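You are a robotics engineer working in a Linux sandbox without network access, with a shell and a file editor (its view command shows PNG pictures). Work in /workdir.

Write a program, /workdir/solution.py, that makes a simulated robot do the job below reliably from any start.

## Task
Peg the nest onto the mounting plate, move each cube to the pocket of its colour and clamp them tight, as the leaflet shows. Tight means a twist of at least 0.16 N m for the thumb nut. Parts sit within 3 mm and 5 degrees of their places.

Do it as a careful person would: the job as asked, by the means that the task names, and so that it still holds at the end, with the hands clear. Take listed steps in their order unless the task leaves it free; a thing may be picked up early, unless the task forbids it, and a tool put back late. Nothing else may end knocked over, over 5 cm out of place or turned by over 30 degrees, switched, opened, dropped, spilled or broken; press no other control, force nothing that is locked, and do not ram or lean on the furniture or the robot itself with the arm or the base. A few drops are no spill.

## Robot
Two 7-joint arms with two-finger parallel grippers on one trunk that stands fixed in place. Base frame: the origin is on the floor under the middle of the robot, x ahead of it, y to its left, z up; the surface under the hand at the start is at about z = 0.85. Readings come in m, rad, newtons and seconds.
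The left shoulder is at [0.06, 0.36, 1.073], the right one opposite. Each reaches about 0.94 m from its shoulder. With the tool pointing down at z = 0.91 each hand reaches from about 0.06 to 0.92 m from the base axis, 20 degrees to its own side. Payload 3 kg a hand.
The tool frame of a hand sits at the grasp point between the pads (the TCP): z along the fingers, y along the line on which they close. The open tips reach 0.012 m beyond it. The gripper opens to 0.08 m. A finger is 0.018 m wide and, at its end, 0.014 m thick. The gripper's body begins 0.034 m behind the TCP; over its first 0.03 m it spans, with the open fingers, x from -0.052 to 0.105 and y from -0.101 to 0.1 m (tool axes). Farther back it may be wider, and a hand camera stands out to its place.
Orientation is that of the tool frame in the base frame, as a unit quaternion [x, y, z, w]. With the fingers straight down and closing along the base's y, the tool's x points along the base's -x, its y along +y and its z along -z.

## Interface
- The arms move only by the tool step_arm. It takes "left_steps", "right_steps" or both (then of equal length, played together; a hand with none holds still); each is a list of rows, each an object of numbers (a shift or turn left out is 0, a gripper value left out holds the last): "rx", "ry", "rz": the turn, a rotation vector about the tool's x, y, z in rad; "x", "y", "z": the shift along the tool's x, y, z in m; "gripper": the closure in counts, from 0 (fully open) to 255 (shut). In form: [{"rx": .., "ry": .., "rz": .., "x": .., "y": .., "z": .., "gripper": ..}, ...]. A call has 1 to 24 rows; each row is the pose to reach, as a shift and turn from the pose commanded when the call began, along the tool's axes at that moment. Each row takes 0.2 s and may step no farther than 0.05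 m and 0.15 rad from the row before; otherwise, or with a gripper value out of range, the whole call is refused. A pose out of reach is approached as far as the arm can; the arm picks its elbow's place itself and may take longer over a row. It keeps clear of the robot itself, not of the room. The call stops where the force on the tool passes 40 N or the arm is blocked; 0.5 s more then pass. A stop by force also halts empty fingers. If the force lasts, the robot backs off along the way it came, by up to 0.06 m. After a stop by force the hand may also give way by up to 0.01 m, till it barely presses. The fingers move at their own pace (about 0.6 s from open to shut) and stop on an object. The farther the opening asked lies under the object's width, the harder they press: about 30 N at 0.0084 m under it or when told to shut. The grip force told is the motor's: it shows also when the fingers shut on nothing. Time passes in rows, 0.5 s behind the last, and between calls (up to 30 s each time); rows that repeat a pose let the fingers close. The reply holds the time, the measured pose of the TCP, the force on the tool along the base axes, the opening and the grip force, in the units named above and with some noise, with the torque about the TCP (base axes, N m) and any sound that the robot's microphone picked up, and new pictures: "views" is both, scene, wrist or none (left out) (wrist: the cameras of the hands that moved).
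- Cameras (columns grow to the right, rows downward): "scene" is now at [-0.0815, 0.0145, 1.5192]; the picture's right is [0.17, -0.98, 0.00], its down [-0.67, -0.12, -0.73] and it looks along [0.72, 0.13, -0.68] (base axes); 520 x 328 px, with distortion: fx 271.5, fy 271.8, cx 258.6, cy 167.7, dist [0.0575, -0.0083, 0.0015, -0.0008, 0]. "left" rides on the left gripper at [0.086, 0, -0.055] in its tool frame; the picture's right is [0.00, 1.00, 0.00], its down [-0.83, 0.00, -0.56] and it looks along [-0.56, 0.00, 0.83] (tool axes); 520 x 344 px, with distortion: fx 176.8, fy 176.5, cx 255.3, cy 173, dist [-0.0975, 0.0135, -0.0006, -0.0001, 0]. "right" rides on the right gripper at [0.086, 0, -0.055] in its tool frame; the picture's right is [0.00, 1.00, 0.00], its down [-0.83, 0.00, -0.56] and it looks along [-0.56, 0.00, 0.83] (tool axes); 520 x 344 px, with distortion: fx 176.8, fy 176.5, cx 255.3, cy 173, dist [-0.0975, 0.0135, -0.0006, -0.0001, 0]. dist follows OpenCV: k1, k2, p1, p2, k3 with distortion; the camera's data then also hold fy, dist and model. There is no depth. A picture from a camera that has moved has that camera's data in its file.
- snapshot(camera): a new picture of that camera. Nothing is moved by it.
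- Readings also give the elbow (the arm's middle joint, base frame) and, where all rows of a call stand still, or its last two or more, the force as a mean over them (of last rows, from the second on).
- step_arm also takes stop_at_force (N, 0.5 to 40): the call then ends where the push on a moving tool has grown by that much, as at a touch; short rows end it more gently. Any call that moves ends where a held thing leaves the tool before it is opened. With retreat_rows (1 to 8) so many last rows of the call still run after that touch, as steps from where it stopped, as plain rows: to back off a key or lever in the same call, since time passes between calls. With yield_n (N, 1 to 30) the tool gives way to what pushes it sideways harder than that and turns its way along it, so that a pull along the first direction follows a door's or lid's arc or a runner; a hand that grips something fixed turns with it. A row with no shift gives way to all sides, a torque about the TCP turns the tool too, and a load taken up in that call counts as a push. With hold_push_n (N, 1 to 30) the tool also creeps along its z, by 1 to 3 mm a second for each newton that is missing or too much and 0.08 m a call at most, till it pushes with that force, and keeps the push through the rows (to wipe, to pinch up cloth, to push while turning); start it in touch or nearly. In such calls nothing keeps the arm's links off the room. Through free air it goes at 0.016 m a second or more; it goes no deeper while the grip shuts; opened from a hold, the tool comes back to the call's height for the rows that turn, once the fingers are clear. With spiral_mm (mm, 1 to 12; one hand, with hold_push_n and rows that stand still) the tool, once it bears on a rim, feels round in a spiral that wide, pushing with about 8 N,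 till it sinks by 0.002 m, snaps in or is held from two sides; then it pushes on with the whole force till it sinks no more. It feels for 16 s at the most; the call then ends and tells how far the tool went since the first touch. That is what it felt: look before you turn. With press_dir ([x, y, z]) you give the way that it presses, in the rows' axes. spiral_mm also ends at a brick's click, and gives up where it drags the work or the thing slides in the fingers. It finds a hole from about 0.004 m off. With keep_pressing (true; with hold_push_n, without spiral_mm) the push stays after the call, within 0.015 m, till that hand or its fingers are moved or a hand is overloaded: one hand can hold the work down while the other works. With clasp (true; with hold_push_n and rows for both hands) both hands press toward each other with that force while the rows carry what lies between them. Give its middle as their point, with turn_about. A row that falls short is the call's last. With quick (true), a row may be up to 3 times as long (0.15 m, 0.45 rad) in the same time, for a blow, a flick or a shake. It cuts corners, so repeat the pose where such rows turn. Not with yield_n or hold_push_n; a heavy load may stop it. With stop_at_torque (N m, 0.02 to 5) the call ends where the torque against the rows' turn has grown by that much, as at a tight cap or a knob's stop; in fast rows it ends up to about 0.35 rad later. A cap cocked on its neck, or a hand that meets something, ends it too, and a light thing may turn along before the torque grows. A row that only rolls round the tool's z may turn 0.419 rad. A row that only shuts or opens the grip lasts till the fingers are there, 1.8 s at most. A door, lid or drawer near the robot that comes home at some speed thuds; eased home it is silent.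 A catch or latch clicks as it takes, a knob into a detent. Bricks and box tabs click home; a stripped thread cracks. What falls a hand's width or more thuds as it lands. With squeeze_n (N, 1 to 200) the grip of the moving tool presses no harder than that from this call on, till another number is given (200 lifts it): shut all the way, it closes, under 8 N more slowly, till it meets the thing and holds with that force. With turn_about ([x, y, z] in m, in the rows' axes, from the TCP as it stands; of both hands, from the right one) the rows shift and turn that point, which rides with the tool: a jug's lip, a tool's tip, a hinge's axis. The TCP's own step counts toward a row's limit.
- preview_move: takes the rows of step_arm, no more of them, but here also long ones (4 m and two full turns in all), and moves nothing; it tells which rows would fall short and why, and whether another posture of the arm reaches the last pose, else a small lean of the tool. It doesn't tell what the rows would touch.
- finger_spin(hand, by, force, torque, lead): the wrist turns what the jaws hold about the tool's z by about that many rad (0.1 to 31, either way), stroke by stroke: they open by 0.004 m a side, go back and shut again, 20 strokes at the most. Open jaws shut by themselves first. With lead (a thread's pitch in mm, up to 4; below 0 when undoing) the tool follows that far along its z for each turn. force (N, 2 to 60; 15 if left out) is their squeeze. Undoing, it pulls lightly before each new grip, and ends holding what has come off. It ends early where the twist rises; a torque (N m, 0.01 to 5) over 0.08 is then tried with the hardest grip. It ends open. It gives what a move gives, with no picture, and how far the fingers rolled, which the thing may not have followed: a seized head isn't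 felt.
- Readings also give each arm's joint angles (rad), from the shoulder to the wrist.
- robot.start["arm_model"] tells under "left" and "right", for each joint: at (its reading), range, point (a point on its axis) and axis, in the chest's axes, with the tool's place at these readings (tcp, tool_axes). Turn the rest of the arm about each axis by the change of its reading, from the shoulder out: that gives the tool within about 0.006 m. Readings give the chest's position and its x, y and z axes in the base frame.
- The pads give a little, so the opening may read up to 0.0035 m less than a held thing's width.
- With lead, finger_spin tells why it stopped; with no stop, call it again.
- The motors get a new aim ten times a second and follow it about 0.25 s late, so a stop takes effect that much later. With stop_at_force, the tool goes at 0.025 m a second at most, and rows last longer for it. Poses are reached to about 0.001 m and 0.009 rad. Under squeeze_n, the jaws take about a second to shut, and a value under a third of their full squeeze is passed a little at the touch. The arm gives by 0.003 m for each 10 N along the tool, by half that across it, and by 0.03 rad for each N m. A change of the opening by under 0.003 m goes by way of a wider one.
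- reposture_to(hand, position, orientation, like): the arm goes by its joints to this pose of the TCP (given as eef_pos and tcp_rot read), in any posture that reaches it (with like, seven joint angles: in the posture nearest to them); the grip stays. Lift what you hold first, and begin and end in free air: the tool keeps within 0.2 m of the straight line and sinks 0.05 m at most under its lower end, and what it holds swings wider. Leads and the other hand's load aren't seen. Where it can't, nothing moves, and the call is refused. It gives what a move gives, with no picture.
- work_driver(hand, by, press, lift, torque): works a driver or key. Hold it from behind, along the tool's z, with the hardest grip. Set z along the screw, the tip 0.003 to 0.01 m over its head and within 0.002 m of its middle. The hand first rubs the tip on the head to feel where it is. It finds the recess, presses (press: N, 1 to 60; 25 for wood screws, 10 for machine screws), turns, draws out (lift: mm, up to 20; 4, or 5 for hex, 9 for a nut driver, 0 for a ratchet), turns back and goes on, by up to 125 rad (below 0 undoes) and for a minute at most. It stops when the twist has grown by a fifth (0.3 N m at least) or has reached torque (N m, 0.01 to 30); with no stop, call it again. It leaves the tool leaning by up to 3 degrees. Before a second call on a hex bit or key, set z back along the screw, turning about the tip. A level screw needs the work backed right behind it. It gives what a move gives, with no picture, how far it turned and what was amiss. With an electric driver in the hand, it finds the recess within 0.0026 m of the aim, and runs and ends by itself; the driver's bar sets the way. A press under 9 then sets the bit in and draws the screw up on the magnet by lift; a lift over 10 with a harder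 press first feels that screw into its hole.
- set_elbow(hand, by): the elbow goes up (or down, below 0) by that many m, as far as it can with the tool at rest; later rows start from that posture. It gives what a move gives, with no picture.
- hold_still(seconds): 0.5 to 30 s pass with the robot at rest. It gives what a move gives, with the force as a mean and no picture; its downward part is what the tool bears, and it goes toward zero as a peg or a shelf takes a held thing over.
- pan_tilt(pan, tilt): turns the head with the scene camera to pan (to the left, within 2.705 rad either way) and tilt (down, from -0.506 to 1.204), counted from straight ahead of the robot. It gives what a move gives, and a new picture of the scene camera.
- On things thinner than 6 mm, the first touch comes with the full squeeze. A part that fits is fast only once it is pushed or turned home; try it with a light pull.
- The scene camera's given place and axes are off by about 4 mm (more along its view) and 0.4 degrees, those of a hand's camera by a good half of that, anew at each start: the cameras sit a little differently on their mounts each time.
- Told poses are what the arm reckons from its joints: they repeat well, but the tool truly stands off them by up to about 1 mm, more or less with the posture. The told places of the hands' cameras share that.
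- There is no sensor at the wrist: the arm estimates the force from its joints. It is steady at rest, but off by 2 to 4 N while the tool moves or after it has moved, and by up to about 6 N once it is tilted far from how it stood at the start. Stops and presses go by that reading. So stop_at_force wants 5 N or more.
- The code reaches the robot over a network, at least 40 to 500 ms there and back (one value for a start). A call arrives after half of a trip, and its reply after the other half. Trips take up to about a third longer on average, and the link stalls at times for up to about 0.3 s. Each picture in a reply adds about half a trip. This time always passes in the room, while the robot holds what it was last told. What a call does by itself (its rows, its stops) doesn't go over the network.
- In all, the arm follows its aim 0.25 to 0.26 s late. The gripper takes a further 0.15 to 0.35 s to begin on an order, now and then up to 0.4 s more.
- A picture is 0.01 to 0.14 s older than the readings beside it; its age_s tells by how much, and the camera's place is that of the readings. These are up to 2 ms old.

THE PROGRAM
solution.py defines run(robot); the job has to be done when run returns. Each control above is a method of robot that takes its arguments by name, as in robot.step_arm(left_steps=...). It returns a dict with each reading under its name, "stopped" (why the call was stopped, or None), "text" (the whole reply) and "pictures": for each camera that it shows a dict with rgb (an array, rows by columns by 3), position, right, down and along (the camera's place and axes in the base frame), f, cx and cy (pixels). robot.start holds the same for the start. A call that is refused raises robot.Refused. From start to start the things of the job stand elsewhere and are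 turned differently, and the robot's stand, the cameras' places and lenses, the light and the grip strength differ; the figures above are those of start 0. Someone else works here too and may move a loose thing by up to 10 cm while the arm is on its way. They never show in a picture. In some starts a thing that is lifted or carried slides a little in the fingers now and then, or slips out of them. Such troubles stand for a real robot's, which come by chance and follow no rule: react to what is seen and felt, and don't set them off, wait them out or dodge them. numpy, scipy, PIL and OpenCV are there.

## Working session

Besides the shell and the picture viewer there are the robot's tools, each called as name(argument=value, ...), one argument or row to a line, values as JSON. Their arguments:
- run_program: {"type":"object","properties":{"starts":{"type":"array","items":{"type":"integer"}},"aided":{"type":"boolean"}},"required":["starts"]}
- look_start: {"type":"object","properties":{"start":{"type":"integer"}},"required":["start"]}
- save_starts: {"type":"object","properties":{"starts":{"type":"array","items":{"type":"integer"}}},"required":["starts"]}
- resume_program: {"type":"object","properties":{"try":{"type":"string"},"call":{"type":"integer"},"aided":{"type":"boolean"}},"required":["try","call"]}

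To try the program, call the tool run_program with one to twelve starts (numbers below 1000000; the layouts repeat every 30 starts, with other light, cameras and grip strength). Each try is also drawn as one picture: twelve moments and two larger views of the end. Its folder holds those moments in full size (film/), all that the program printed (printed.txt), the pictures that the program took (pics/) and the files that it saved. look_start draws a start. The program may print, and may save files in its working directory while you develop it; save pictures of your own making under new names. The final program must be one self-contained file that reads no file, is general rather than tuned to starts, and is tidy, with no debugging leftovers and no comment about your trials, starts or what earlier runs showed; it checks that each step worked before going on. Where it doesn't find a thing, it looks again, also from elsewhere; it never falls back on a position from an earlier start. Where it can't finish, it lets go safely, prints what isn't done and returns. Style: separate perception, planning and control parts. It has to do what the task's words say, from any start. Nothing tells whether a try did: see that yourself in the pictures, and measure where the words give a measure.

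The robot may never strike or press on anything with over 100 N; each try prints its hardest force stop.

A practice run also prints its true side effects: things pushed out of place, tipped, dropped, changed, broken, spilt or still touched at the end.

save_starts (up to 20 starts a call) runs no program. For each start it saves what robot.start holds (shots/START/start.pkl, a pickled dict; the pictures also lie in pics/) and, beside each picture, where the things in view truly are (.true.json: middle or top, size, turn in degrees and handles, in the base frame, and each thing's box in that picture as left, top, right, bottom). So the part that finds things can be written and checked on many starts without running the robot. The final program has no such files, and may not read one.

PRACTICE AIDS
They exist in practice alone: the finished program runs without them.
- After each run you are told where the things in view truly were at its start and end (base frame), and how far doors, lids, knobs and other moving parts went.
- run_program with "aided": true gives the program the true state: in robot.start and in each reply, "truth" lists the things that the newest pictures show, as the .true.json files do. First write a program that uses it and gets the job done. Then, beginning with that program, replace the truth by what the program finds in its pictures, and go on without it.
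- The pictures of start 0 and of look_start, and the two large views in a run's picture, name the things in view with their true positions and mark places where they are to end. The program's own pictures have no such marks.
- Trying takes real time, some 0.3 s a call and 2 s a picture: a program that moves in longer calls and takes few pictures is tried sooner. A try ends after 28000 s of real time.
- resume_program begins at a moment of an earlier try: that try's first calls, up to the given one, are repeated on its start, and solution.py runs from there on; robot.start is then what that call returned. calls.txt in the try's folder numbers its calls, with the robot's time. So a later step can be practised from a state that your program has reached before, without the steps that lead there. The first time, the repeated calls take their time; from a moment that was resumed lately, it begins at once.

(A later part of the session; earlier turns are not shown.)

```bash
cd /workdir && ls dev dev/parts runs && cat dev/parts/10_head.py dev/parts/20_models.py dev/parts/30_view.py
```

```text
dev:
ba.py
ba2.py
e1.py
e2.py
e3.py
e4.py
e5.py
geo.py
lib0.py
mo.py
parts
t_lib.py
t_survey.py

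dev/parts:
10_head.py
20_models.py
30_view.py
40_fit.py
50_find.py

runs:
002_start1
004_start5
005_start3
006_start2
007_start30
007_start36
007_start37
007_start38
007_start43
007_start45
007_start49
007_start52
007_start53
007_start54
007_start55
007_start57
008_start12
"""Build the cube fixture as its leaflet shows.

The nest is pegged onto the mounting plate, the blue, red and white cubes go
into their pockets, the cross clamp goes over the post and the thumb nut is
spun on and tightened.

Perception fits solid models of the parts to the pictures of the hand cameras,
planning picks grasps that are in reach and clear of everything else, control
turns poses into rows for the arms, and the job ties these together and checks
each step.  Units are m, rad and N; a pose is a 4 x 4 matrix.
"""
import itertools
import math
from dataclasses import dataclass, field, replace

import cv2
import numpy as np
from scipy.optimize import least_squares
from scipy.spatial.transform import Rotation

# --------------------------------------------------------------------------
# Geometry
# --------------------------------------------------------------------------

QUARTER = math.pi / 2
UP = np.array([0.0, 0.0, 1.0])


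def turn(vector):
    return Rotation.from_rotvec(vector).as_matrix()


def turn_vector(rotation):
    return Rotation.from_matrix(rotation).as_rotvec()


def frame(position=(0, 0, 0), rotation=np.eye(3)):
    pose = np.eye(4)
    pose[:3, :3], pose[:3, 3] = rotation, position
    return pose


def upright(x=0.0, y=0.0, z=0.0, yaw=0.0):
    return frame((x, y, z), turn(UP * yaw))


def inverse(pose):
    return frame(-pose[:3, :3].T @ pose[:3, 3], pose[:3, :3].T)


def transform(pose, points):
    return np.asarray(points, float) @ pose[:3, :3].T + pose[:3, 3]


def shifted(pose, offset):
    return frame(pose[:3, 3] + offset, pose[:3, :3])


def raised(pose, height):
    return shifted(pose, UP * height)


def wrap(angle, period=2 * math.pi):
    return (angle + period / 2) % period - period / 2


def yaw_of(pose):
    return math.atan2(pose[1, 0] - pose[0, 1], pose[0, 0] + pose[1, 1])


def tilt_of(pose):
    return math.acos(np.clip(pose[2, 2], -1, 1))


def levelled(pose):
    return upright(*pose[:3, 3], yaw_of(pose))


def flat_distance(a, b):
    return float(np.linalg.norm(a[:2, 3] - b[:2, 3]))


def unit(vectors):
    return vectors / np.maximum(np.linalg.norm(vectors, axis=-1, keepdims=True), 1e-12)


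@dataclass(frozen=True)
class Solid:
    """A box, or a cylinder about its z, given by its middle and half sizes."""
    pose: np.ndarray
    half: np.ndarray
    paint: str = "other"
    round: bool = False
    traced: bool = False

    def moved(self, pose):
        return replace(self, pose=pose @ self.pose)


def box(x, y, z, paint="other", traced=False, yaw=0.0):
    """A box from its spans; a single number stands for a span of that width about 0."""
    spans = np.array([(-s / 2, s / 2) if np.isscalar(s) else sorted(s) for s in (x, y, z)])
    pose = upright(yaw=yaw) @ frame(spans.mean(1))
    return Solid(pose, np.ptp(spans, axis=1) / 2, paint, False, traced)


def cylinder(diameter, z, paint, traced=False, at=(0, 0)):
    solid = box(diameter, diameter, z, paint, traced).moved(upright(*at))
    return replace(solid, round=True)


def placed(solids, pose):
    return [solid.moved(pose) for solid in solids]


# --------------------------------------------------------------------------
# The parts and the hand
# --------------------------------------------------------------------------

TABLE_Z = 0.85
PLATE_WIDTH, PLATE_HEIGHT, PEG_OFFSET, PEG_LENGTH = 0.2, 0.015, 0.0468, 0.008
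POCKET_OFFSET, PATCH_WIDTH = 0.0355, 0.037
FLOOR_Z, RIM_Z, POST_Z, STUD_Z = 0.005, 0.014, 0.073, 0.093     # over the nest's underside
POST_WIDTH, THREAD_PITCH_MM = 0.012, 1.25
CUBE_SIZE = 0.05
HUB_WIDTH, HUB_HEIGHT, ARM_HEIGHT = 0.028, 0.02, 0.006
NUT_WIDTH, NUT_HEIGHT, BOSS_HEIGHT = 0.028, 0.016, 0.005
SKIN = 0.0002

# In the order of the leaflet, as seen from the robot: x away from it, y to its left.
POCKETS = (("blue", 1, 1), ("blue", -1, 1), ("red", 1, -1), ("white", -1, -1))
CORNERS = tuple(itertools.product((-1, 1), repeat=2))
PLATE_HOLES = ([(0.0232, (0, 0))] + [(0.0052, (0, s * 0.055)) for s in (-1, 1)]
               + [(0.0072, (i * PEG_OFFSET, j * PEG_OFFSET)) for i, j in CORNERS])

PAINTS = {"blue": (0.25, 0.5, 1.2), "red": (1.4, 0.55, 0.5), "white": (1.3, 1.3, 1.3),
          "orange": (1.3, 0.7, 0.35), "gold": (0.8, 0.65, 0.25), "steel": (1.0, 1.0, 1.0),
          "dark": (0.3, 0.3, 0.3)}


@dataclass(frozen=True, eq=False)
class Part:
    """A kind of thing.  Its origin is the middle of its underside (the plate: of its top)."""
    name: str
    solids: list
    period: float = QUARTER     # the turn about z after which it looks the same


def nest_solids():
    solids = [box(0.132, 0.132, (0, FLOOR_Z), "dark"),
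              box(POST_WIDTH, POST_WIDTH, (RIM_Z, POST_Z - 0.002), traced=True, yaw=QUARTER / 2),
              cylinder(0.008, (POST_Z - 0.002, STUD_Z), "other")]
    for colour, i, j in POCKETS:
        pocket = [box(PATCH_WIDTH, PATCH_WIDTH, (FLOOR_Z, FLOOR_Z + SKIN), colour, traced=True)]
        pocket += [box((0.026, 0.0285), 0.057, (FLOOR_Z, RIM_Z), "dark", yaw=k * QUARTER)
                   for k in range(4)]
        solids += placed(pocket, upright(i * POCKET_OFFSET, j * POCKET_OFFSET))
    return solids


PLATE = Part("mounting plate",
             [box(PLATE_WIDTH, PLATE_WIDTH, (-PLATE_HEIGHT, -SKIN), "steel")]
             + [cylinder(d, (-SKIN, 0), "dark", True, at) for d, at in PLATE_HOLES], math.pi)
NEST = Part("nest", nest_solids(), 2 * math.pi)
CUBES = {colour: Part(colour + " cube", [box(CUBE_SIZE, CUBE_SIZE, (0, CUBE_SIZE), colour, True)])
         for colour in ("blue", "red", "white")}
CLAMP = Part("cross clamp",
             [box(0.12, 0.016, (0, ARM_HEIGHT), "orange", True, k * QUARTER) for k in range(2)]
             + [box(HUB_WIDTH, HUB_WIDTH, (0, HUB_HEIGHT), "orange", True),
                box(0.0128, 0.0128, (HUB_HEIGHT, HUB_HEIGHT + SKIN), "dark", True)])
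NUT = Part("thumb nut",
           [cylinder(NUT_WIDTH, (BOSS_HEIGHT, NUT_HEIGHT), "gold", True),
            cylinder(0.014, (0, BOSS_HEIGHT), "gold"),
            cylinder(0.009, (NUT_HEIGHT, NUT_HEIGHT + SKIN), "dark", True)])

FULL_GAP, TIP_REACH = 0.08, 0.012
HAND_BODY = [box(0.05, 0.206, (-0.11, -0.034)), box((-0.052, -0.025), 0.034, (-0.082, -0.045)),
             box((0.073, 0.111), 0.036, (-0.084, -0.048)), box((0.02, 0.09), 0.012, (-0.1, -0.07)),
             box(0.09, 0.09, (-0.26, -0.11)), box(0.13, 0.13, (-0.155, -0.11))]


def finger_solids(gap):
    profile = ((0.019, 0.0, 0.0155, -0.006, TIP_REACH), (0.022, 0.009, 0.021, -0.016, -0.006),
               (0.025, 0.011, 0.027, -0.036, -0.016))
    return [box(width, (side * (gap / 2 + inner), side * (gap / 2 + outer)), (back, front), "finger")
            for side in (-1, 1) for width, inner, outer, back, front in profile]


# --------------------------------------------------------------------------
# Perception: pictures
# --------------------------------------------------------------------------

WORK_AREA = ((0.3, 1.12), (-0.75, 0.75))


class View:
    """One picture with its camera; `hand` holds the solids of the hand that hide a part of it."""

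    def __init__(self, picture, correction=np.zeros(6), hand=()):
        axes = np.column_stack([picture["right"], picture["down"], picture["along"]])
        self.told = frame(picture["position"], Rotation.from_matrix(axes).as_matrix())
        self.pose = corrected(self.told, correction)
        self.focal = np.array([picture["f"], picture.get("fy", picture["f"])])
        self.centre = np.array([picture["cx"], picture["cy"]])
        self.dist = np.array(picture.get("dist", np.zeros(5)), float)
        self.hand = list(hand)
        self.image = cv2.GaussianBlur(np.asarray(picture["rgb"], np.float32), (0, 0), 0.6) + 6
        self.size = np.array(self.image.shape[1::-1])
        self.image /= self._table_colour()

    @property
    def eye(self):
        return self.pose[:3, 3]

    def project(self, points, pose=None):
        """Pixels of points; those behind the camera or far outside its field land outside."""
        pose = self.pose if pose is None else pose
        local = (points - pose[:3, 3]) @ pose[:3, :3]
        x, y = np.moveaxis(local[..., :2] / np.maximum(local[..., 2:], 1e-6), -1, 0)
        k1, k2, p1, p2, k3 = self.dist
        r2 = np.minimum(x * x + y * y, 9.0)
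        radial = 1 + r2 * (k1 + r2 * (k2 + r2 * k3))
        bent = np.stack([x * radial + 2 * p1 * x * y + p2 * (r2 + 2 * x * x),
                         y * radial + p1 * (r2 + 2 * y * y) + 2 * p2 * x * y], -1)
        return np.where((r2 < 9.0)[..., None], bent * self.focal + self.centre, -99.0)

    def contains(self, pixels, margin=2):
        return np.all((pixels >= margin) & (pixels < self.size - 1 - margin), axis=-1)

    def sees(self, points):
        """Which points lie in the picture and are not behind the hand."""
        hidden = cast(self.eye, points - self.eye, self.hand)[0] < 1
        return self.contains(self.project(points)) & ~hidden

    def sample(self, pixels):
        grid = np.asarray(pixels, np.float32).reshape(-1, pixels.shape[-2], 2)
        colours = cv2.remap(self.image, grid, None, cv2.INTER_CUBIC, borderMode=cv2.BORDER_REPLICATE)
        return np.maximum(colours, 0.01).reshape(pixels.shape[:-1] + (3,))

    def _table_colour(self):
        """The colour of the grey table, by which brightness and colour cast are taken out."""
        points = plane_grid(WORK_AREA, 0.012, TABLE_Z).reshape(-1, 3)
        points = points[self.sees(points)]
        colours = self.sample(self.project(points)) if len(points) > 50 else self.image[::4, ::4]
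        logs = np.log(colours.reshape(-1, 3))
        logs = logs[np.ptp(logs, axis=1) <= max(0.35, np.percentile(np.ptp(logs, axis=1), 10))]
        level = logs.mean(1)
        lit = level >= np.percentile(level, 30)
        return np.exp(np.median(logs[lit] - level[lit, None], axis=0) + np.percentile(level, 60))


def corrected(camera, correction):
    return camera @ frame(correction[:3], turn(correction[3:]))


def plane_grid(area, step, z):
    xs, ys = (np.arange(low, high, step) for low, high in area)
    x, y = np.meshgrid(xs, ys)
    return np.stack([x, y, np.full_like(x, z)], -1)


def ramp(value, low, high):
    return np.clip((value - low) / (high - low), 0, 1)


def likeness(paint, rgb):
    """How well colours that are relative to the table's match a paint, from 0 to 1."""
    r, g, b = np.moveaxis(rgb, -1, 0)
    if paint == "white":
        return ramp(g, 0.4, 0.9) * ramp(np.abs(r - b) / g, 0.4, 0.25)
    if paint == "dark":
        return ramp(g, 0.9, 0.45)
    high, low = (b, r) if paint == "blue" else (r, b)
    hue = (g - low) / np.maximum(high - low, 1e-3)
    least, most = {"blue": (-0.1, 0.39), "red": (-0.2, 0.22), "orange": (0.22, 0.56),
                   "gold": (0.58, 1.1)}[paint]
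    return (ramp(high / low, 1.25, 1.7) * ramp(hue, least - 0.05, least + 0.05)
            * ramp(hue, most + 0.05, most - 0.05))


def cast(eye, rays, solids):
    """Where rays from the eye first meet the solids: (multiple of the ray, index, face)."""
    depth = np.full(len(rays), np.inf)
    index = np.full(len(rays), -1)
    face = np.zeros(len(rays), int)
    for number, solid in enumerate(solids):
        start = (eye - solid.pose[:3, 3]) @ solid.pose[:3, :3]
        way = rays @ solid.pose[:3, :3]
        way = np.where(np.abs(way) < 1e-12, 1e-12, way)
        enter = (-np.sign(way) * solid.half - start) / way
        leave = (np.sign(way) * solid.half - start) / way
        if solid.round:
            square = np.sum(way[:, :2] ** 2, axis=1)
            middle = -way[:, :2] @ start[:2] / square
            inside = middle ** 2 - (start[:2] @ start[:2] - solid.half[0] ** 2) / square
            chord = np.sign(inside) * np.sqrt(np.abs(inside))
            enter[:, :2], leave[:, :2] = (middle - chord)[:, None], (middle + chord)[:, None]
        first = enter.max(1)
        hit = (first < leave.min(1)) & (first > 0) & (first < depth)
        depth[hit], index[hit], face[hit] = first[hit], number, enter[hit].argmax(1)
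    return depth, index, face
```

```bash
cd /workdir && cat dev/parts/40_fit.py dev/parts/50_find.py dev/t_lib.py dev/t_survey.py dev/lib0.py
```

```text
# --------------------------------------------------------------------------
# Perception: fitting a part's edges to pictures
# --------------------------------------------------------------------------

# How far a fit may stray from its guess: shifts along, then turns about, x, y and z.
ON_TABLE = (0.02, 0.02, 0.001, 0.004, 0.004, 0.5)
ANY_POSE = (0.02, 0.02, 0.006, 0.1, 0.1, 0.5)
PIXEL_NOISE = 0.5


@dataclass
class Match:
    """A part's fitted pose, with the shares of its edges and faces that the pictures bear out."""
    part: Part
    pose: np.ndarray
    support: float
    colour: float
    count: int

    @property
    def quality(self):
        return self.support * self.colour if self.count >= 15 else 0.0


def edge_points(solids, spacing):
    """Points and tangents along the edges of the solids that are traced."""
    points, tangents = [], []
    for solid in (s for s in solids if s.traced):
        thin = solid.half[2] < 2 * SKIN
        lines = []
        if solid.round:
            angles = np.linspace(0, 2 * math.pi, max(12, int(12 * solid.half[0] / spacing)), False)
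            ring = np.column_stack([np.cos(angles), np.sin(angles), np.zeros_like(angles)])
            lines = [((ring + UP * side) * solid.half, np.cross(UP, ring))
                     for side in ((1,) if thin else (-1, 1))]
        else:
            for axis, corner in itertools.product(range(2 if thin else 3), CORNERS):
                count = max(1, int(2 * solid.half[axis] / spacing))
                steps = np.linspace(-1, 1, count + 2)[1:-1]
                line = np.insert(np.tile(corner, (count, 1)).astype(float), axis, steps, 1)
                if not thin or corner[1] > 0:
                    lines.append((line * solid.half, np.tile(np.eye(3)[axis], (count, 1))))
        points += [transform(solid.pose, line) for line, _ in lines]
        tangents += [along @ solid.pose[:3, :3].T for _, along in lines]
    return np.vstack(points), np.vstack(tangents)


def colour_step(paint_a, paint_b):
    """The way in which the colour changes from one paint to another; zeros if it is unknown."""
    a, b = PAINTS.get(paint_a), PAINTS.get(paint_b)
    step = np.subtract(b or (0, 0, 0), a or (0, 0, 0)).astype(float)
    if a is None or b is None:
        step -= step.mean()
    return unit(step) if np.linalg.norm(step) > 0.1 else np.zeros(3)


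def visible_edges(view, solids, others):
    """The solids' edges that show in a view: points, normals in the picture, colour steps."""
    distance = np.linalg.norm(solids[0].pose[:3, 3] - view.eye)
    points, tangents = edge_points(solids, min(0.004, 2.5 * distance / view.focal[0]))
    scene = solids + list(others) + view.hand
    rays = points - view.eye
    length = np.linalg.norm(rays, axis=1, keepdims=True)
    across = unit(np.cross(rays, tangents)) * length / view.focal[0]
    pixels = view.project(points)
    keep = view.contains(pixels, 4) & (cast(view.eye, rays, scene)[0] > 1 - 0.0007 / length[:, 0])
    sides = [cast(view.eye, rays + across * side, scene) for side in (-1.2, 1.2)]
    for depth, index, _ in sides + [cast(view.eye, rays + across * s, scene) for s in (-3, 3)]:
        keep &= (index < len(scene) - len(view.hand)) | (depth > 1.15)
    (_, index_a, face_a), (_, index_b, face_b) = sides
    paints = [solid.paint for solid in scene] + ["other"]
    keep &= (index_a != index_b) | (face_a != face_b)
    keep &= (index_a >= 0) | (index_b >= 0)
    pairs = [(paints[a], paints[b]) for a, b in zip(index_a[keep], index_b[keep])]
    known = {pair: colour_step(*pair) for pair in set(pairs)}
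    steps = np.array([known[pair] for pair in pairs]).reshape(-1, 3)
    points, pixels = points[keep], pixels[keep]
    along = unit(view.project(points + 1e-4 * tangents[keep]) - pixels)
    normals = along[:, ::-1] * (1, -1)
    normals *= np.sign(np.sum(normals * (view.project(points + across[keep]) - pixels), 1))[:, None]
    return points, normals, steps


def find_edges(view, points, normals, steps, reach):
    """Look along the normals for the edges: where they lie, and how clear they are (0 to 1)."""
    offsets = np.arange(-reach - 1.5, reach + 1.6, 0.5)
    along = normals[:, ::-1] * (1, -1)
    line = view.project(points)[:, None] + offsets[None, :, None] * normals[:, None]
    profile = np.mean([view.sample(line + s * along[:, None]) for s in (-0.8, 0, 0.8)], axis=0)
    change = profile[:, 2:] - profile[:, :-2]
    signed = np.einsum("nkc,nc->nk", change, steps)
    slope = np.where(steps.any(1)[:, None], signed, np.linalg.norm(change, axis=2))
    contrast = slope / (profile[:, 1:-1].mean(2) + 0.25)
    before, here, after = slope[:, :-2], slope[:, 1:-1], slope[:, 2:]
    clear = np.maximum(contrast[:, 1:-1], 0)
    peak = (here >= before) & (here > after)
    merit = peak * clear / (clear + 0.15) * np.exp(-0.5 * (offsets[2:-2] / reach) ** 2)
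    best = (np.arange(len(points)), merit.argmax(1))
    bend = np.minimum(before[best] - 2 * here[best] + after[best], -1e-9)
    offset = offsets[2:-2][best[1]] + np.clip(0.25 * (before[best] - after[best]) / bend, -0.5, 0.5)
    pixels = view.project(points) + offset[:, None] * normals
    return pixels, peak[best] * ramp(clear[best], 0.015, 0.07)


def observe(view, part, pose, reach, others=()):
    """The part's edges as a view shows them: own points, normals, pixels and weights."""
    points, normals, steps = visible_edges(view, placed(part.solids, pose), others)
    if not len(points):
        return points, normals, normals, np.zeros(0)
    pixels, weights = find_edges(view, points, normals, steps, reach)
    return transform(inverse(pose), points), normals, pixels, weights


def edge_errors(view, pose, seen, camera=None):
    points, normals, pixels, _ = seen
    return np.sum((view.project(transform(pose, points), camera) - pixels) * normals, axis=1)


def nudged(pose, change, axes):
    return frame(pose[:3, 3] + axes @ change[:3], turn(axes @ change[3:]) @ pose[:3, :3])


def fit(part, guess, views, freedom, reach=5.0, axes=np.eye(3), others=(), start=np.zeros(6)):
    """Fit the part's edges to the views, beginning at the guess changed by `start`."""
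    change, prior = np.array(start, float), np.diag(1 / np.square(freedom))
    for span in (reach, reach * 0.7, max(reach * 0.45, 1.5), 1.5, 1.5):
        seen = [observe(view, part, nudged(guess, change, axes), span, others) for view in views]
        weights = np.concatenate([s[3] for s in seen])

        def errors(trial):
            pose = nudged(guess, trial, axes)
            return np.concatenate([edge_errors(view, pose, s) for view, s in zip(views, seen)])

        error = errors(change)
        slopes = np.column_stack([(errors(change + d) - error) / 1e-5 for d in np.eye(6) * 1e-5])
        step = np.zeros(6)
        for scale in np.geomspace(span * 0.7, max(span * 0.2, 0.4), 4):
            trust = weights / (1 + ((error + slopes @ step) / scale) ** 2) ** 2 / PIXEL_NOISE ** 2
            step = -np.linalg.solve(slopes.T @ (slopes * trust[:, None]) + prior,
                                    slopes.T @ (trust * error) + prior @ change)
        change += step
    pose = nudged(guess, change, axes)
    hits = weights * ramp(np.abs(errors(change)), 1.2, 0.6)
    return Match(part, pose, hits.sum() / max(len(hits), 1), colour_share(part, pose, views, others),
                 len(hits))


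def colour_share(part, pose, views, others=()):
    """The share of the part's visible painted tops that show their paint, for the worst paint."""
    solids, shares = placed(part.solids, pose), {}
    spread = np.array([(x, y, 1) for x in np.linspace(-0.7, 0.7, 5) for y in np.linspace(-0.7, 0.7, 5)])
    for view, (number, solid) in itertools.product(views, enumerate(solids)):
        if solid.traced and solid.paint in PAINTS and (solid.paint != "dark" or part is PLATE):
            points = transform(solid.pose, spread * solid.half * ((0.7, 0.7, 1) if solid.round else 1))
            first = cast(view.eye, points - view.eye, solids + list(others) + view.hand)[1]
            pixels = view.project(points)
            pixels = pixels[(first == number) & view.contains(pixels)]
            if len(pixels):
                shares.setdefault(solid.paint, []).extend(likeness(solid.paint, view.sample(pixels)))
    return min((float(np.mean(s)) for s in shares.values() if len(s) >= 8), default=0.0)


def calibrate(views, poses):
    """The error of a hand camera's mount and the plate's pose, from views of the plate's holes."""
    seen = [observe(view, PLATE, pose, 1.5) for view, pose in zip(views, poses)]
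    spread = np.array([0.003, 0.003, 0.004, 0.007, 0.007, 0.007])

    def errors(x):
        edges = [edge_errors(view, upright(*x[6:]), s, corrected(view.told, x[:6])) * s[3]
                 for view, s in zip(views, seen)]
        height = (x[8] - TABLE_Z - PLATE_HEIGHT) / 0.001
        return np.concatenate(edges + [PIXEL_NOISE * np.append(x[:6] / spread, height)])

    start = np.concatenate([np.zeros(6), poses[0][:3, 3], [yaw_of(poses[0])]])
    x = least_squares(errors, start, x_scale=0.001, loss="soft_l1", f_scale=PIXEL_NOISE).x
    return x[:6], upright(*x[6:])


# --------------------------------------------------------------------------
# Perception: searching the table
# --------------------------------------------------------------------------

class TopView:
    """A view as seen from straight above on one level, turned so that its x lies along a yaw."""

    def __init__(self, layers, origin, step, yaw):
        rows, columns = layers["seen"].shape
        cos, sin = abs(math.cos(yaw)), abs(math.sin(yaw))
        self.size = (int(columns * cos + rows * sin) + 1, int(columns * sin + rows * cos) + 1)
        spin = turn(UP * yaw)[:2, :2]
        self.warp = np.column_stack([spin, np.array([columns, rows]) / 2 - spin @ self.size / 2])
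        self.layers, self.origin, self.step, self.turned = layers, origin, step, {}

    def __getitem__(self, name):
        if name not in self.turned:
            if name in ("edge x", "edge y"):
                slope = cv2.Sobel(self["rgb"], -1, int(name == "edge x"), int(name == "edge y")) / 4
                contrast = np.linalg.norm(slope, axis=2) / (self["rgb"].mean(2) + 0.25)
                self.turned[name] = contrast / (contrast + 0.12)
            else:
                if name not in self.layers:
                    self.layers[name] = likeness(name, self.layers["rgb"]) * self.layers["seen"]
                self.turned[name] = cv2.warpAffine(self.layers[name].astype(np.float32), self.warp, self.size,
                                                   flags=cv2.INTER_LINEAR | cv2.WARP_INVERSE_MAP)
        return self.turned[name]

    def mean(self, name, width, length=None, at=(0, 0)):
        """For each cell, a layer's mean over a rectangle that lies `at` from that cell."""
        cells = [2 * int(round(s / self.step / 2 - 0.5 + 1e-6)) + 1 for s in (width, length or width)]
        x, y = (int(round(s / self.step)) for s in at)
        return np.roll(cv2.blur(self[name], tuple(max(c, 1) for c in cells)), (-y, -x), (0, 1))

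    def place(self, row, column):
        return self.origin + self.warp @ (column, row, 1) * self.step


def plate_score(top):
    hole = top.mean("light", 0.04) - top.mean("light", 0.014)
    small = [top.mean("light", 0.018, at=at) - top.mean("light", 0.005, at=at) for _, at in PLATE_HOLES[1:]]
    lines = np.minimum(top.mean("edge x", 0.05, 0.12, (0.04, 0)), top.mean("edge x", 0.05, 0.12, (-0.04, 0)))
    return (np.minimum(hole, 0.8) + np.mean(np.clip(small, -0.1, 0.15), axis=0) * 5 - 2 * lines) * top.mean("seen", 0.1)


def nest_score(top):
    def patch(colour, i, j):
        at = (i * POCKET_OFFSET, j * POCKET_OFFSET)
        return 2 * top.mean(colour, 0.034, at=at) - 1.5 * top.mean(colour, 0.06, at=at)
    return sum(patch(*pocket) for pocket in POCKETS) / 4


def clamp_score(top):
    arms = (top.mean("orange", 0.112, 0.014) + top.mean("orange", 0.014, 0.112)) / 2
    return arms - top.mean("orange", 0.12)


def nut_score(top):
    return top.mean("gold", 0.024) - top.mean("gold", 0.06)


def cube_score(colour):
    def score(top):
        half = CUBE_SIZE / 2
        sides = [top.mean("edge x", 0.005, 0.04, (s * half, 0)) for s in (-1, 1)]
        sides += [top.mean("edge y", 0.04, 0.005, (0, s * half)) for s in (-1, 1)]
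        rough = top.mean("edge x", 0.036) + top.mean("edge y", 0.036)
        outline = np.mean(np.sqrt(np.maximum(sides, 0)), axis=0) ** 2
        return (outline - rough * 0.7 + 0.2) * top.mean(colour, 0.044) ** 2 * top.mean("seen", 0.06) ** 2
    return score


@dataclass(frozen=True)
class Search:
    """How a part is looked for and when it counts as found."""
    score: object       # rates each cell of a TopView as the part's place
    rest: float         # the height of the part's origin when it lies on the table
    level: float        # the height over its origin at which the score looks
    yaws: np.ndarray
    freedom: tuple
    least_score: float
    least_quality: float


SEARCHES = {
    PLATE: Search(plate_score, TABLE_Z + PLATE_HEIGHT, 0, np.radians(np.arange(-12, 13, 3)),
                  (0.02, 0.02, 0.004, 0.01, 0.01, 0.5), 0.3, 0.3),
    NEST: Search(nest_score, TABLE_Z + 0.011, FLOOR_Z, np.radians(np.arange(0, 360, 10)), ANY_POSE, 0.3, 0.45),
    CLAMP: Search(clamp_score, TABLE_Z + 0.002, ARM_HEIGHT, np.radians(np.arange(0, 90, 6)),
                  (0.02, 0.02, 0.004, 0.03, 0.03, 0.5), 0.3, 0.45),
    NUT: Search(nut_score, TABLE_Z, 0.012, np.zeros(1), (0.02, 0.02, 0.003, 0.2, 0.2, 0.01), 0.25, 0.3),
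    **{part: Search(cube_score(colour), TABLE_Z, CUBE_SIZE, np.radians(np.arange(0, 90, 6)),
                    (0.02, 0.02, 0.002, 0.004, 0.004, 0.5), 0.2, 0.55) for colour, part in CUBES.items()},
}


def around(pose, radius):
    return tuple((middle - radius, middle + radius) for middle in pose[:2, 3])


def candidates(part, view, area, lift, count):
    """The likeliest poses of a part in one view, if it lies flat, `lift` over the table."""
    search, step = SEARCHES[part], 0.002
    points = plane_grid(area, step, search.rest + search.level + lift)
    coarse = points[::3, ::3]
    seen = view.sees(coarse.reshape(-1, 3)).reshape(coarse.shape[:2])
    seen &= np.linalg.norm(coarse - view.eye, axis=2) < 2.8 * (view.eye[2] - TABLE_Z)
    if not seen.any():
        return []
    rows, columns = (slice(3 * i.min(), 3 * i.max() + 3) for i in np.nonzero(seen))
    points = points[rows, columns]
    seen = np.kron(seen, np.ones((3, 3)))[rows, columns][:points.shape[0], :points.shape[1]]
    rgb = view.sample(view.project(points))
    layers = {"rgb": rgb, "light": np.log(rgb[..., 1]), "seen": seen}
    found = []
    for yaw in search.yaws:
        top = TopView(layers, points[0, 0, :2], step, yaw)
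        score = search.score(top).astype(np.float32) * (top["seen"] > 0.5)
        peaks = (score >= cv2.dilate(score, np.ones((15, 15)))) & (score > search.least_score)
        found += [(score[r, c], upright(*top.place(r, c), search.rest + lift, yaw))
                  for r, c in zip(*np.nonzero(peaks))]
    best = []
    for _, pose in sorted(found, key=lambda item: -item[0]):
        if len(best) < count and all(flat_distance(pose, other) > 0.012 for other in best):
            best.append(pose)
    return best


def find(part, views, area=WORK_AREA, lift=0.0, others=(), count=4):
    """All places in an area where the views show the part, the clearest first."""
    search, matches = SEARCHES[part], []
    for view in views:
        for guess in candidates(part, view, area, lift, count):
            if all(flat_distance(guess, m.pose) > 0.004 or m.quality < search.least_quality for m in matches):
                reach = np.clip(0.006 * view.focal[0] / np.linalg.norm(guess[:3, 3] - view.eye), 3, 8)
                matches.append(fit(part, guess, views, search.freedom, reach, others=others))
    found = []
    for match in sorted(matches, key=lambda m: -m.quality):
        if match.quality >= search.least_quality and all(flat_distance(match.pose, m.pose) > 0.04 for m in found):
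            found.append(match)
    return found


import glob,pickle,time,sys,os
_src=''.join(open(f).read() for f in sorted(glob.glob('/workdir/dev/parts/*.py')))
open('/workdir/tmp/_parts.py','w').write(_src)
sys.path.insert(0,'/workdir/tmp')
from _parts import *
import _parts as M
np.set_printoptions(precision=2, suppress=True, linewidth=170)
def loadv(f,corr=np.zeros(6)):
    d=pickle.load(open(f,'rb'));p=d['pic'];L=d['last'];hand=[]
    for h in('left','right'):
        T=frame(L[h+'_eef_pos'],Rotation.from_quat(L[h+'_tcp_rot']).as_matrix())
        if np.linalg.norm(T[:3,3]-p['position'])<0.12:
            hand=placed(finger_solids(L[h+'_finger_gap'])+HAND_BODY[:1],T); tool=T
    v=View(p,corr,hand); v.truth=d['truth']; v.last=L
    if hand: v.tool=tool
    return v
def draw(view,matches,sc=3,crop=True,others=()):
    im=cv2.resize((np.clip(view.image[...,::-1]*0.6,0,1)**0.85*255).astype(np.uint8),None,fx=sc,fy=sc,interpolation=cv2.INTER_CUBIC)
    allp=[]
    for m in matches:
        s=observe(view,m.part,m.pose,1.5,others)
        if not len(s[0]): continue
        e=edge_errors(view,m.pose,s); px=view.project(transform(m.pose,s[0])); allp.append(px)
        for p,w,er in zip(px,s[3],e):
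            q=((p+0.5)*sc-0.5)*16
            cv2.circle(im,(int(q[0]),int(q[1])),20,(0,255,0) if w>0.5 and abs(er)<0.7 else (255,0,255),-1,cv2.LINE_AA,4)
    if crop and allp:
        a=np.vstack(allp);c=(a.min(0)+a.max(0))/2*sc;h=int(crop)//2 if crop is not True else 150
        im=cv2.getRectSubPix(im,(2*h,2*h),(float(c[0]),float(c[1])))
    return im
def sheet(ims,cols,out='/workdir/tmp/a.png'):
    H=max(i.shape[0] for i in ims);W=max(i.shape[1] for i in ims)
    ims=[cv2.copyMakeBorder(i,0,H-i.shape[0],0,W-i.shape[1],0) for i in ims]
    while len(ims)%cols: ims.append(np.zeros_like(ims[0]))
    cv2.imwrite(out,np.vstack([np.hstack(ims[i:i+cols]) for i in range(0,len(ims),cols)]))
def label(im,t): cv2.putText(im,t,(3,14),0,0.45,(0,255,255),1,cv2.LINE_AA); return im
NAMES={'cube nest':NEST,'cross clamp':CLAMP,'thumb nut':NUT,'blue cube':CUBES['blue'],'red cube':CUBES['red'],'white cube':CUBES['white']}
def truepose(t):
    part=NAMES[t['name']]
    dz={NEST:0.0505-0.008,CLAMP:0.01,NUT:0.008}.get(part,0.025)
    return upright(t['centre'][0],t['centre'][1],t['centre'][2]-dz,math.radians(t['yaw']+(90 if part is NEST else 0)))
def err(m,t):
    T=truepose(t); mid={NEST:0.0425,CLAMP:0.01,NUT:0.008}.get(m.part,0.025)
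    return np.r_[(transform(m.pose,[0,0,mid])-t['centre'])*1000,math.degrees(wrap(yaw_of(m.pose)-yaw_of(T),m.part.period)) if m.part is not NUT else 0,math.degrees(tilt_of(m.pose))-t['tilt']]
from t_lib import *
for d in sorted(glob.glob('runs/007_*')):
    V={n:loadv(f'{d}/{n}.pkl') for n in('L1','L2','R1','R2')}
    T=list({(t['name'],tuple(t['centre'])):t for v in V.values() for t in v.truth}.values())
    o=[];t0=time.time()
    for part,vs in ((PLATE,'L1 L2'),(NEST,'L1 L2'),(CLAMP,'L1 L2'),(NUT,'L1 L2'),*[(c,'R1 R2') for c in CUBES.values()]):
        ms=find(part,[V[n] for n in vs.split()])
        ts=[t for t in T if NAMES.get(t['name']) is part]
        s=part.name.split()[0 if 'cube' in part.name else -1]+':'
        for m in ms:
            if part is PLATE: s+=f' ({m.pose[0,3]:.3f},{m.pose[1,3]:.3f}) q{m.support:.2f}/{m.colour:.2f}';continue
            e=min((err(m,t) for t in ts),key=lambda e:np.linalg.norm(e[:2]))
            s+=(f' {np.linalg.norm(e[:2]):.0f}mm,{e[3]:.0f}d' if np.linalg.norm(e[:2])<15 else f' FALSE({m.pose[0,3]:.2f},{m.pose[1,3]:.2f})')+f' q{m.support:.2f}/{m.colour:.2f}'
        if len(ms)<max(1,len(ts)): s+=' MISS'
        o.append(s)
    print(d[-2:],f'{time.time()-t0:.1f}s',' | '.join(o))
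import math, pickle
import numpy as np, cv2
from scipy.spatial.transform import Rotation as Rot
np.set_printoptions(precision=4, suppress=True, linewidth=160)
DOWN = np.diag([-1.0, 1.0, -1.0])
def rz(a): return Rot.from_rotvec([0,0,a]).as_matrix()
def down(yaw=0.0, pitch=0.0):
    return rz(yaw) @ DOWN @ Rot.from_rotvec([0,pitch,0]).as_matrix()
CAM=np.array([0.086,0,-0.055]); ALONG=np.array([-0.5635,0,0.826])
class Bot:
    def __init__(s, robot):
        s.r=robot; s.last=robot.start; s.n=0; s.v=False
    def pose(s,h):
        return np.array(s.last[h+'_eef_pos']), Rot.from_quat(s.last[h+'_tcp_rot']).as_matrix()
    def call(s,name,**k):
        s.last=getattr(s.r,name)(**k)
        if s.last['stopped']: print('  STOP',name,s.last['stopped'])
        return s.last
    def rows(s,h,p,R,step=0.04,turn=0.14,grip=None):
        p0,R0=s.pose(h)
        d=R0.T@(np.array(p)-p0); w=Rot.from_matrix(R0.T@R).as_rotvec()
        n=max(1,int(math.ceil(max(np.linalg.norm(d)/step,np.linalg.norm(w)/turn))))
        out=[]
        for i in range(1,min(n,24)+1):
            r=dict(zip(('x','y','z','rx','ry','rz'),map(float,np.r_[d,w]*i/n)))
            if grip is not None: r['gripper']=grip
            out.append(r)
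        return out,n>24
    def move(s,h,p,R=None,step=0.04,turn=0.14,grip=None,**k):
        if R is None: R=s.pose(h)[1]
        for _ in range(4):
            rows,more=s.rows(h,p,R,step,turn,grip)
            s.call('step_arm',**{h+'_steps':rows},**k)
            if not more or s.last['stopped']: break
        q,Q=s.pose(h)
        if s.v: print(f"move {h} t={s.last['time_s']:.1f}",q,'err',(q-p)*1000,np.degrees(Rot.from_matrix(Q@R.T).as_rotvec()),'F',s.last[h+'_force'],'gap',s.last[h+'_finger_gap'])
        return s.last
    def grip(s,h,v,**k):
        s.call('step_arm',**{h+'_steps':[{'gripper':v}]},**k)
        print('grip',h,s.last[h+'_finger_gap'],s.last[h+'_grasp_force'],s.last[h+'_force'])
    def snap(s,c,name=None):
        r=s.r.snapshot(camera=c)
        p=r['pictures'][c]
        s.n+=1
        pickle.dump(dict(pic=p,truth=r.get('truth'),last={k:v for k,v in s.last.items() if k!='pictures'}),open(f'{name or s.n}.pkl','wb'))
        return r
    def look(s,h,target,dist,yaw=0.0,pitch=0.0,name=None):
        R=down(yaw,pitch)
        p=np.array(target)-R@(ALONG*dist+CAM)
        s.move(h,p,R)
        return s.snap(h,name)
def thing(tr,name):
    tr=tr['things'] if isinstance(tr,dict) else tr
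    return [t for t in tr if t['name']==name]
```

```bash
cd /workdir && time python3 dev/t_survey.py 2>&1 | tail -40
```

```text
30 14.7s plate: (0.663,0.046) q1.00/0.65 | nest: 4mm,0d q0.83/1.00 | clamp: 4mm,-0d q0.86/0.98 | nut: 2mm,0d q0.84/1.00 | blue: 4mm,0d q0.85/1.00 4mm,-1d q0.80/1.00 | red: 3mm,0d q0.82/0.85 | white: 3mm,-1d q0.95/1.00
36 19.5s plate: (0.616,0.048) q0.97/0.59 | nest: 1mm,1d q0.79/1.00 | clamp: 1mm,-0d q0.84/0.99 | nut: FALSE(1.03,0.15) q0.87/1.00 FALSE(0.92,0.20) q0.87/0.97 1mm,0d q0.76/0.97 | blue: 2mm,1d q0.84/1.00 3mm,0d q0.82/0.98 | red: 3mm,1d q0.87/1.00 | white: 4mm,-1d q0.82/1.00
37 20.9s plate: (0.616,-0.153) q0.98/0.45 | nest: 2mm,-0d q0.92/0.86 | clamp: 2mm,-0d q0.79/0.99 | nut: 1mm,0d q0.93/1.00 FALSE(0.95,-0.09) q0.64/0.67 | blue: 3mm,-0d q0.92/1.00 2mm,0d q0.90/1.00 | red: 3mm,1d q0.95/1.00 | white: 2mm,-1d q0.89/1.00
38 20.8s plate: (0.615,-0.051) q0.99/0.60 | nest: 3mm,-0d q0.78/0.98 | clamp: 2mm,-0d q0.90/0.99 | nut: FALSE(1.03,0.00) q0.88/1.00 FALSE(0.92,0.07) q0.82/1.00 2mm,0d q0.81/1.00 | blue: 2mm,0d q0.94/1.00 1mm,-0d q0.88/1.00 | red: 2mm,-1d q0.99/1.00 | white: 1mm,-0d q0.93/1.00
43 17.9s plate: (0.611,0.043) q1.00/0.79 (0.376,0.412) q0.36/0.93 | nest: 6mm,-0d q0.81/1.00 | clamp: 7mm,-0d q0.84/0.98 | nut: FALSE(1.03,0.14) q0.90/1.00 FALSE(0.92,0.19) q0.90/0.99 6mm,0d q0.83/1.00 | blue: 3mm,-0d q0.80/1.00 3mm,0d q0.76/1.00 | red: 3mm,-0d q0.99/1.00 | white: 3mm,-0d q0.92/1.00
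45 11.8s plate: (0.667,0.097) q0.99/0.76 | nest: 4mm,0d q0.80/1.00 | clamp: 2mm,1d q0.86/0.94 | nut: 1mm,0d q0.71/0.97 | blue: 1mm,-0d q0.88/1.00 1mm,-0d q0.82/1.00 | red: 1mm,-1d q0.91/1.00 | white: 1mm,-1d q0.89/1.00
49 10.0s plate: (0.716,-0.053) q1.00/0.62 (0.330,0.690) q0.36/0.98 | nest: 3mm,0d q0.73/1.00 | clamp: 2mm,0d q0.91/0.98 | nut: FALSE(1.04,0.07) q0.86/0.96 3mm,0d q0.80/0.89 | blue: 5mm,-1d q0.93/1.00 5mm,1d q0.81/1.00 | red: 7mm,-1d q0.96/1.00 | white: 3mm,-1d q0.88/1.00
52 10.8s plate: MISS | nest: 2mm,-0d q0.66/0.90 | clamp: 1mm,-0d q0.80/0.96 | nut: FALSE(0.98,0.01) q0.67/0.98 1mm,0d q0.81/0.64 | blue: 4mm,-2d q0.93/1.00 3mm,-1d q0.80/1.00 | red: 4mm,0d q0.94/1.00 | white: 4mm,0d q0.81/1.00
53 14.5s plate: (0.664,-0.055) q1.00/0.45 (0.618,0.254) q0.34/0.93 | nest: 3mm,1d q0.75/0.86 | clamp: 4mm,1d q0.81/1.00 | nut: FALSE(0.98,0.07) q0.89/0.98 FALSE(1.10,0.00) q0.87/1.00 3mm,0d q0.76/1.00 | blue: 4mm,0d q0.83/1.00 5mm,-0d q0.76/1.00 | red: 4mm,-1d q0.98/1.00 | white: 4mm,-1d q0.77/1.00
54 17.1s plate: (0.711,-0.003) q1.00/0.82 | nest: 3mm,-1d q0.77/1.00 | clamp: 4mm,1d q0.87/0.91 | nut: FALSE(1.04,0.13) q0.82/0.98 5mm,0d q0.66/1.00 | blue: 0mm,1d q0.90/1.00 1mm,-1d q0.80/1.00 | red: 1mm,0d q0.93/1.00 | white: 0mm,-0d q0.86/1.00
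55 13.7s plate: (0.662,-0.001) q0.97/0.60 | nest: 2mm,-0d q0.74/1.00 | clamp: 2mm,-0d q0.80/0.98 | nut: FALSE(0.98,0.13) q0.67/0.91 FALSE(1.10,0.08) q0.63/0.50 | blue: 3mm,-1d q0.95/1.00 4mm,0d q0.93/1.00 | red: 4mm,-1d q0.90/1.00 | white: 4mm,0d q0.81/1.00
57 15.4s plate: (0.613,-0.054) q1.00/0.60 | nest: 3mm,0d q0.78/0.84 | clamp: 2mm,-1d q0.89/1.00 | nut: FALSE(1.02,0.00) q0.91/1.00 FALSE(0.92,0.07) q0.79/1.00 1mm,0d q0.72/1.00 | blue: 3mm,-0d q0.88/1.00 1mm,-0d q0.83/1.00 | red: 3mm,1d q0.94/1.00 | white: 4mm,0d q0.84/1.00
real	3m8.836s
user	3m16.729s
sys	0m10.396s
```

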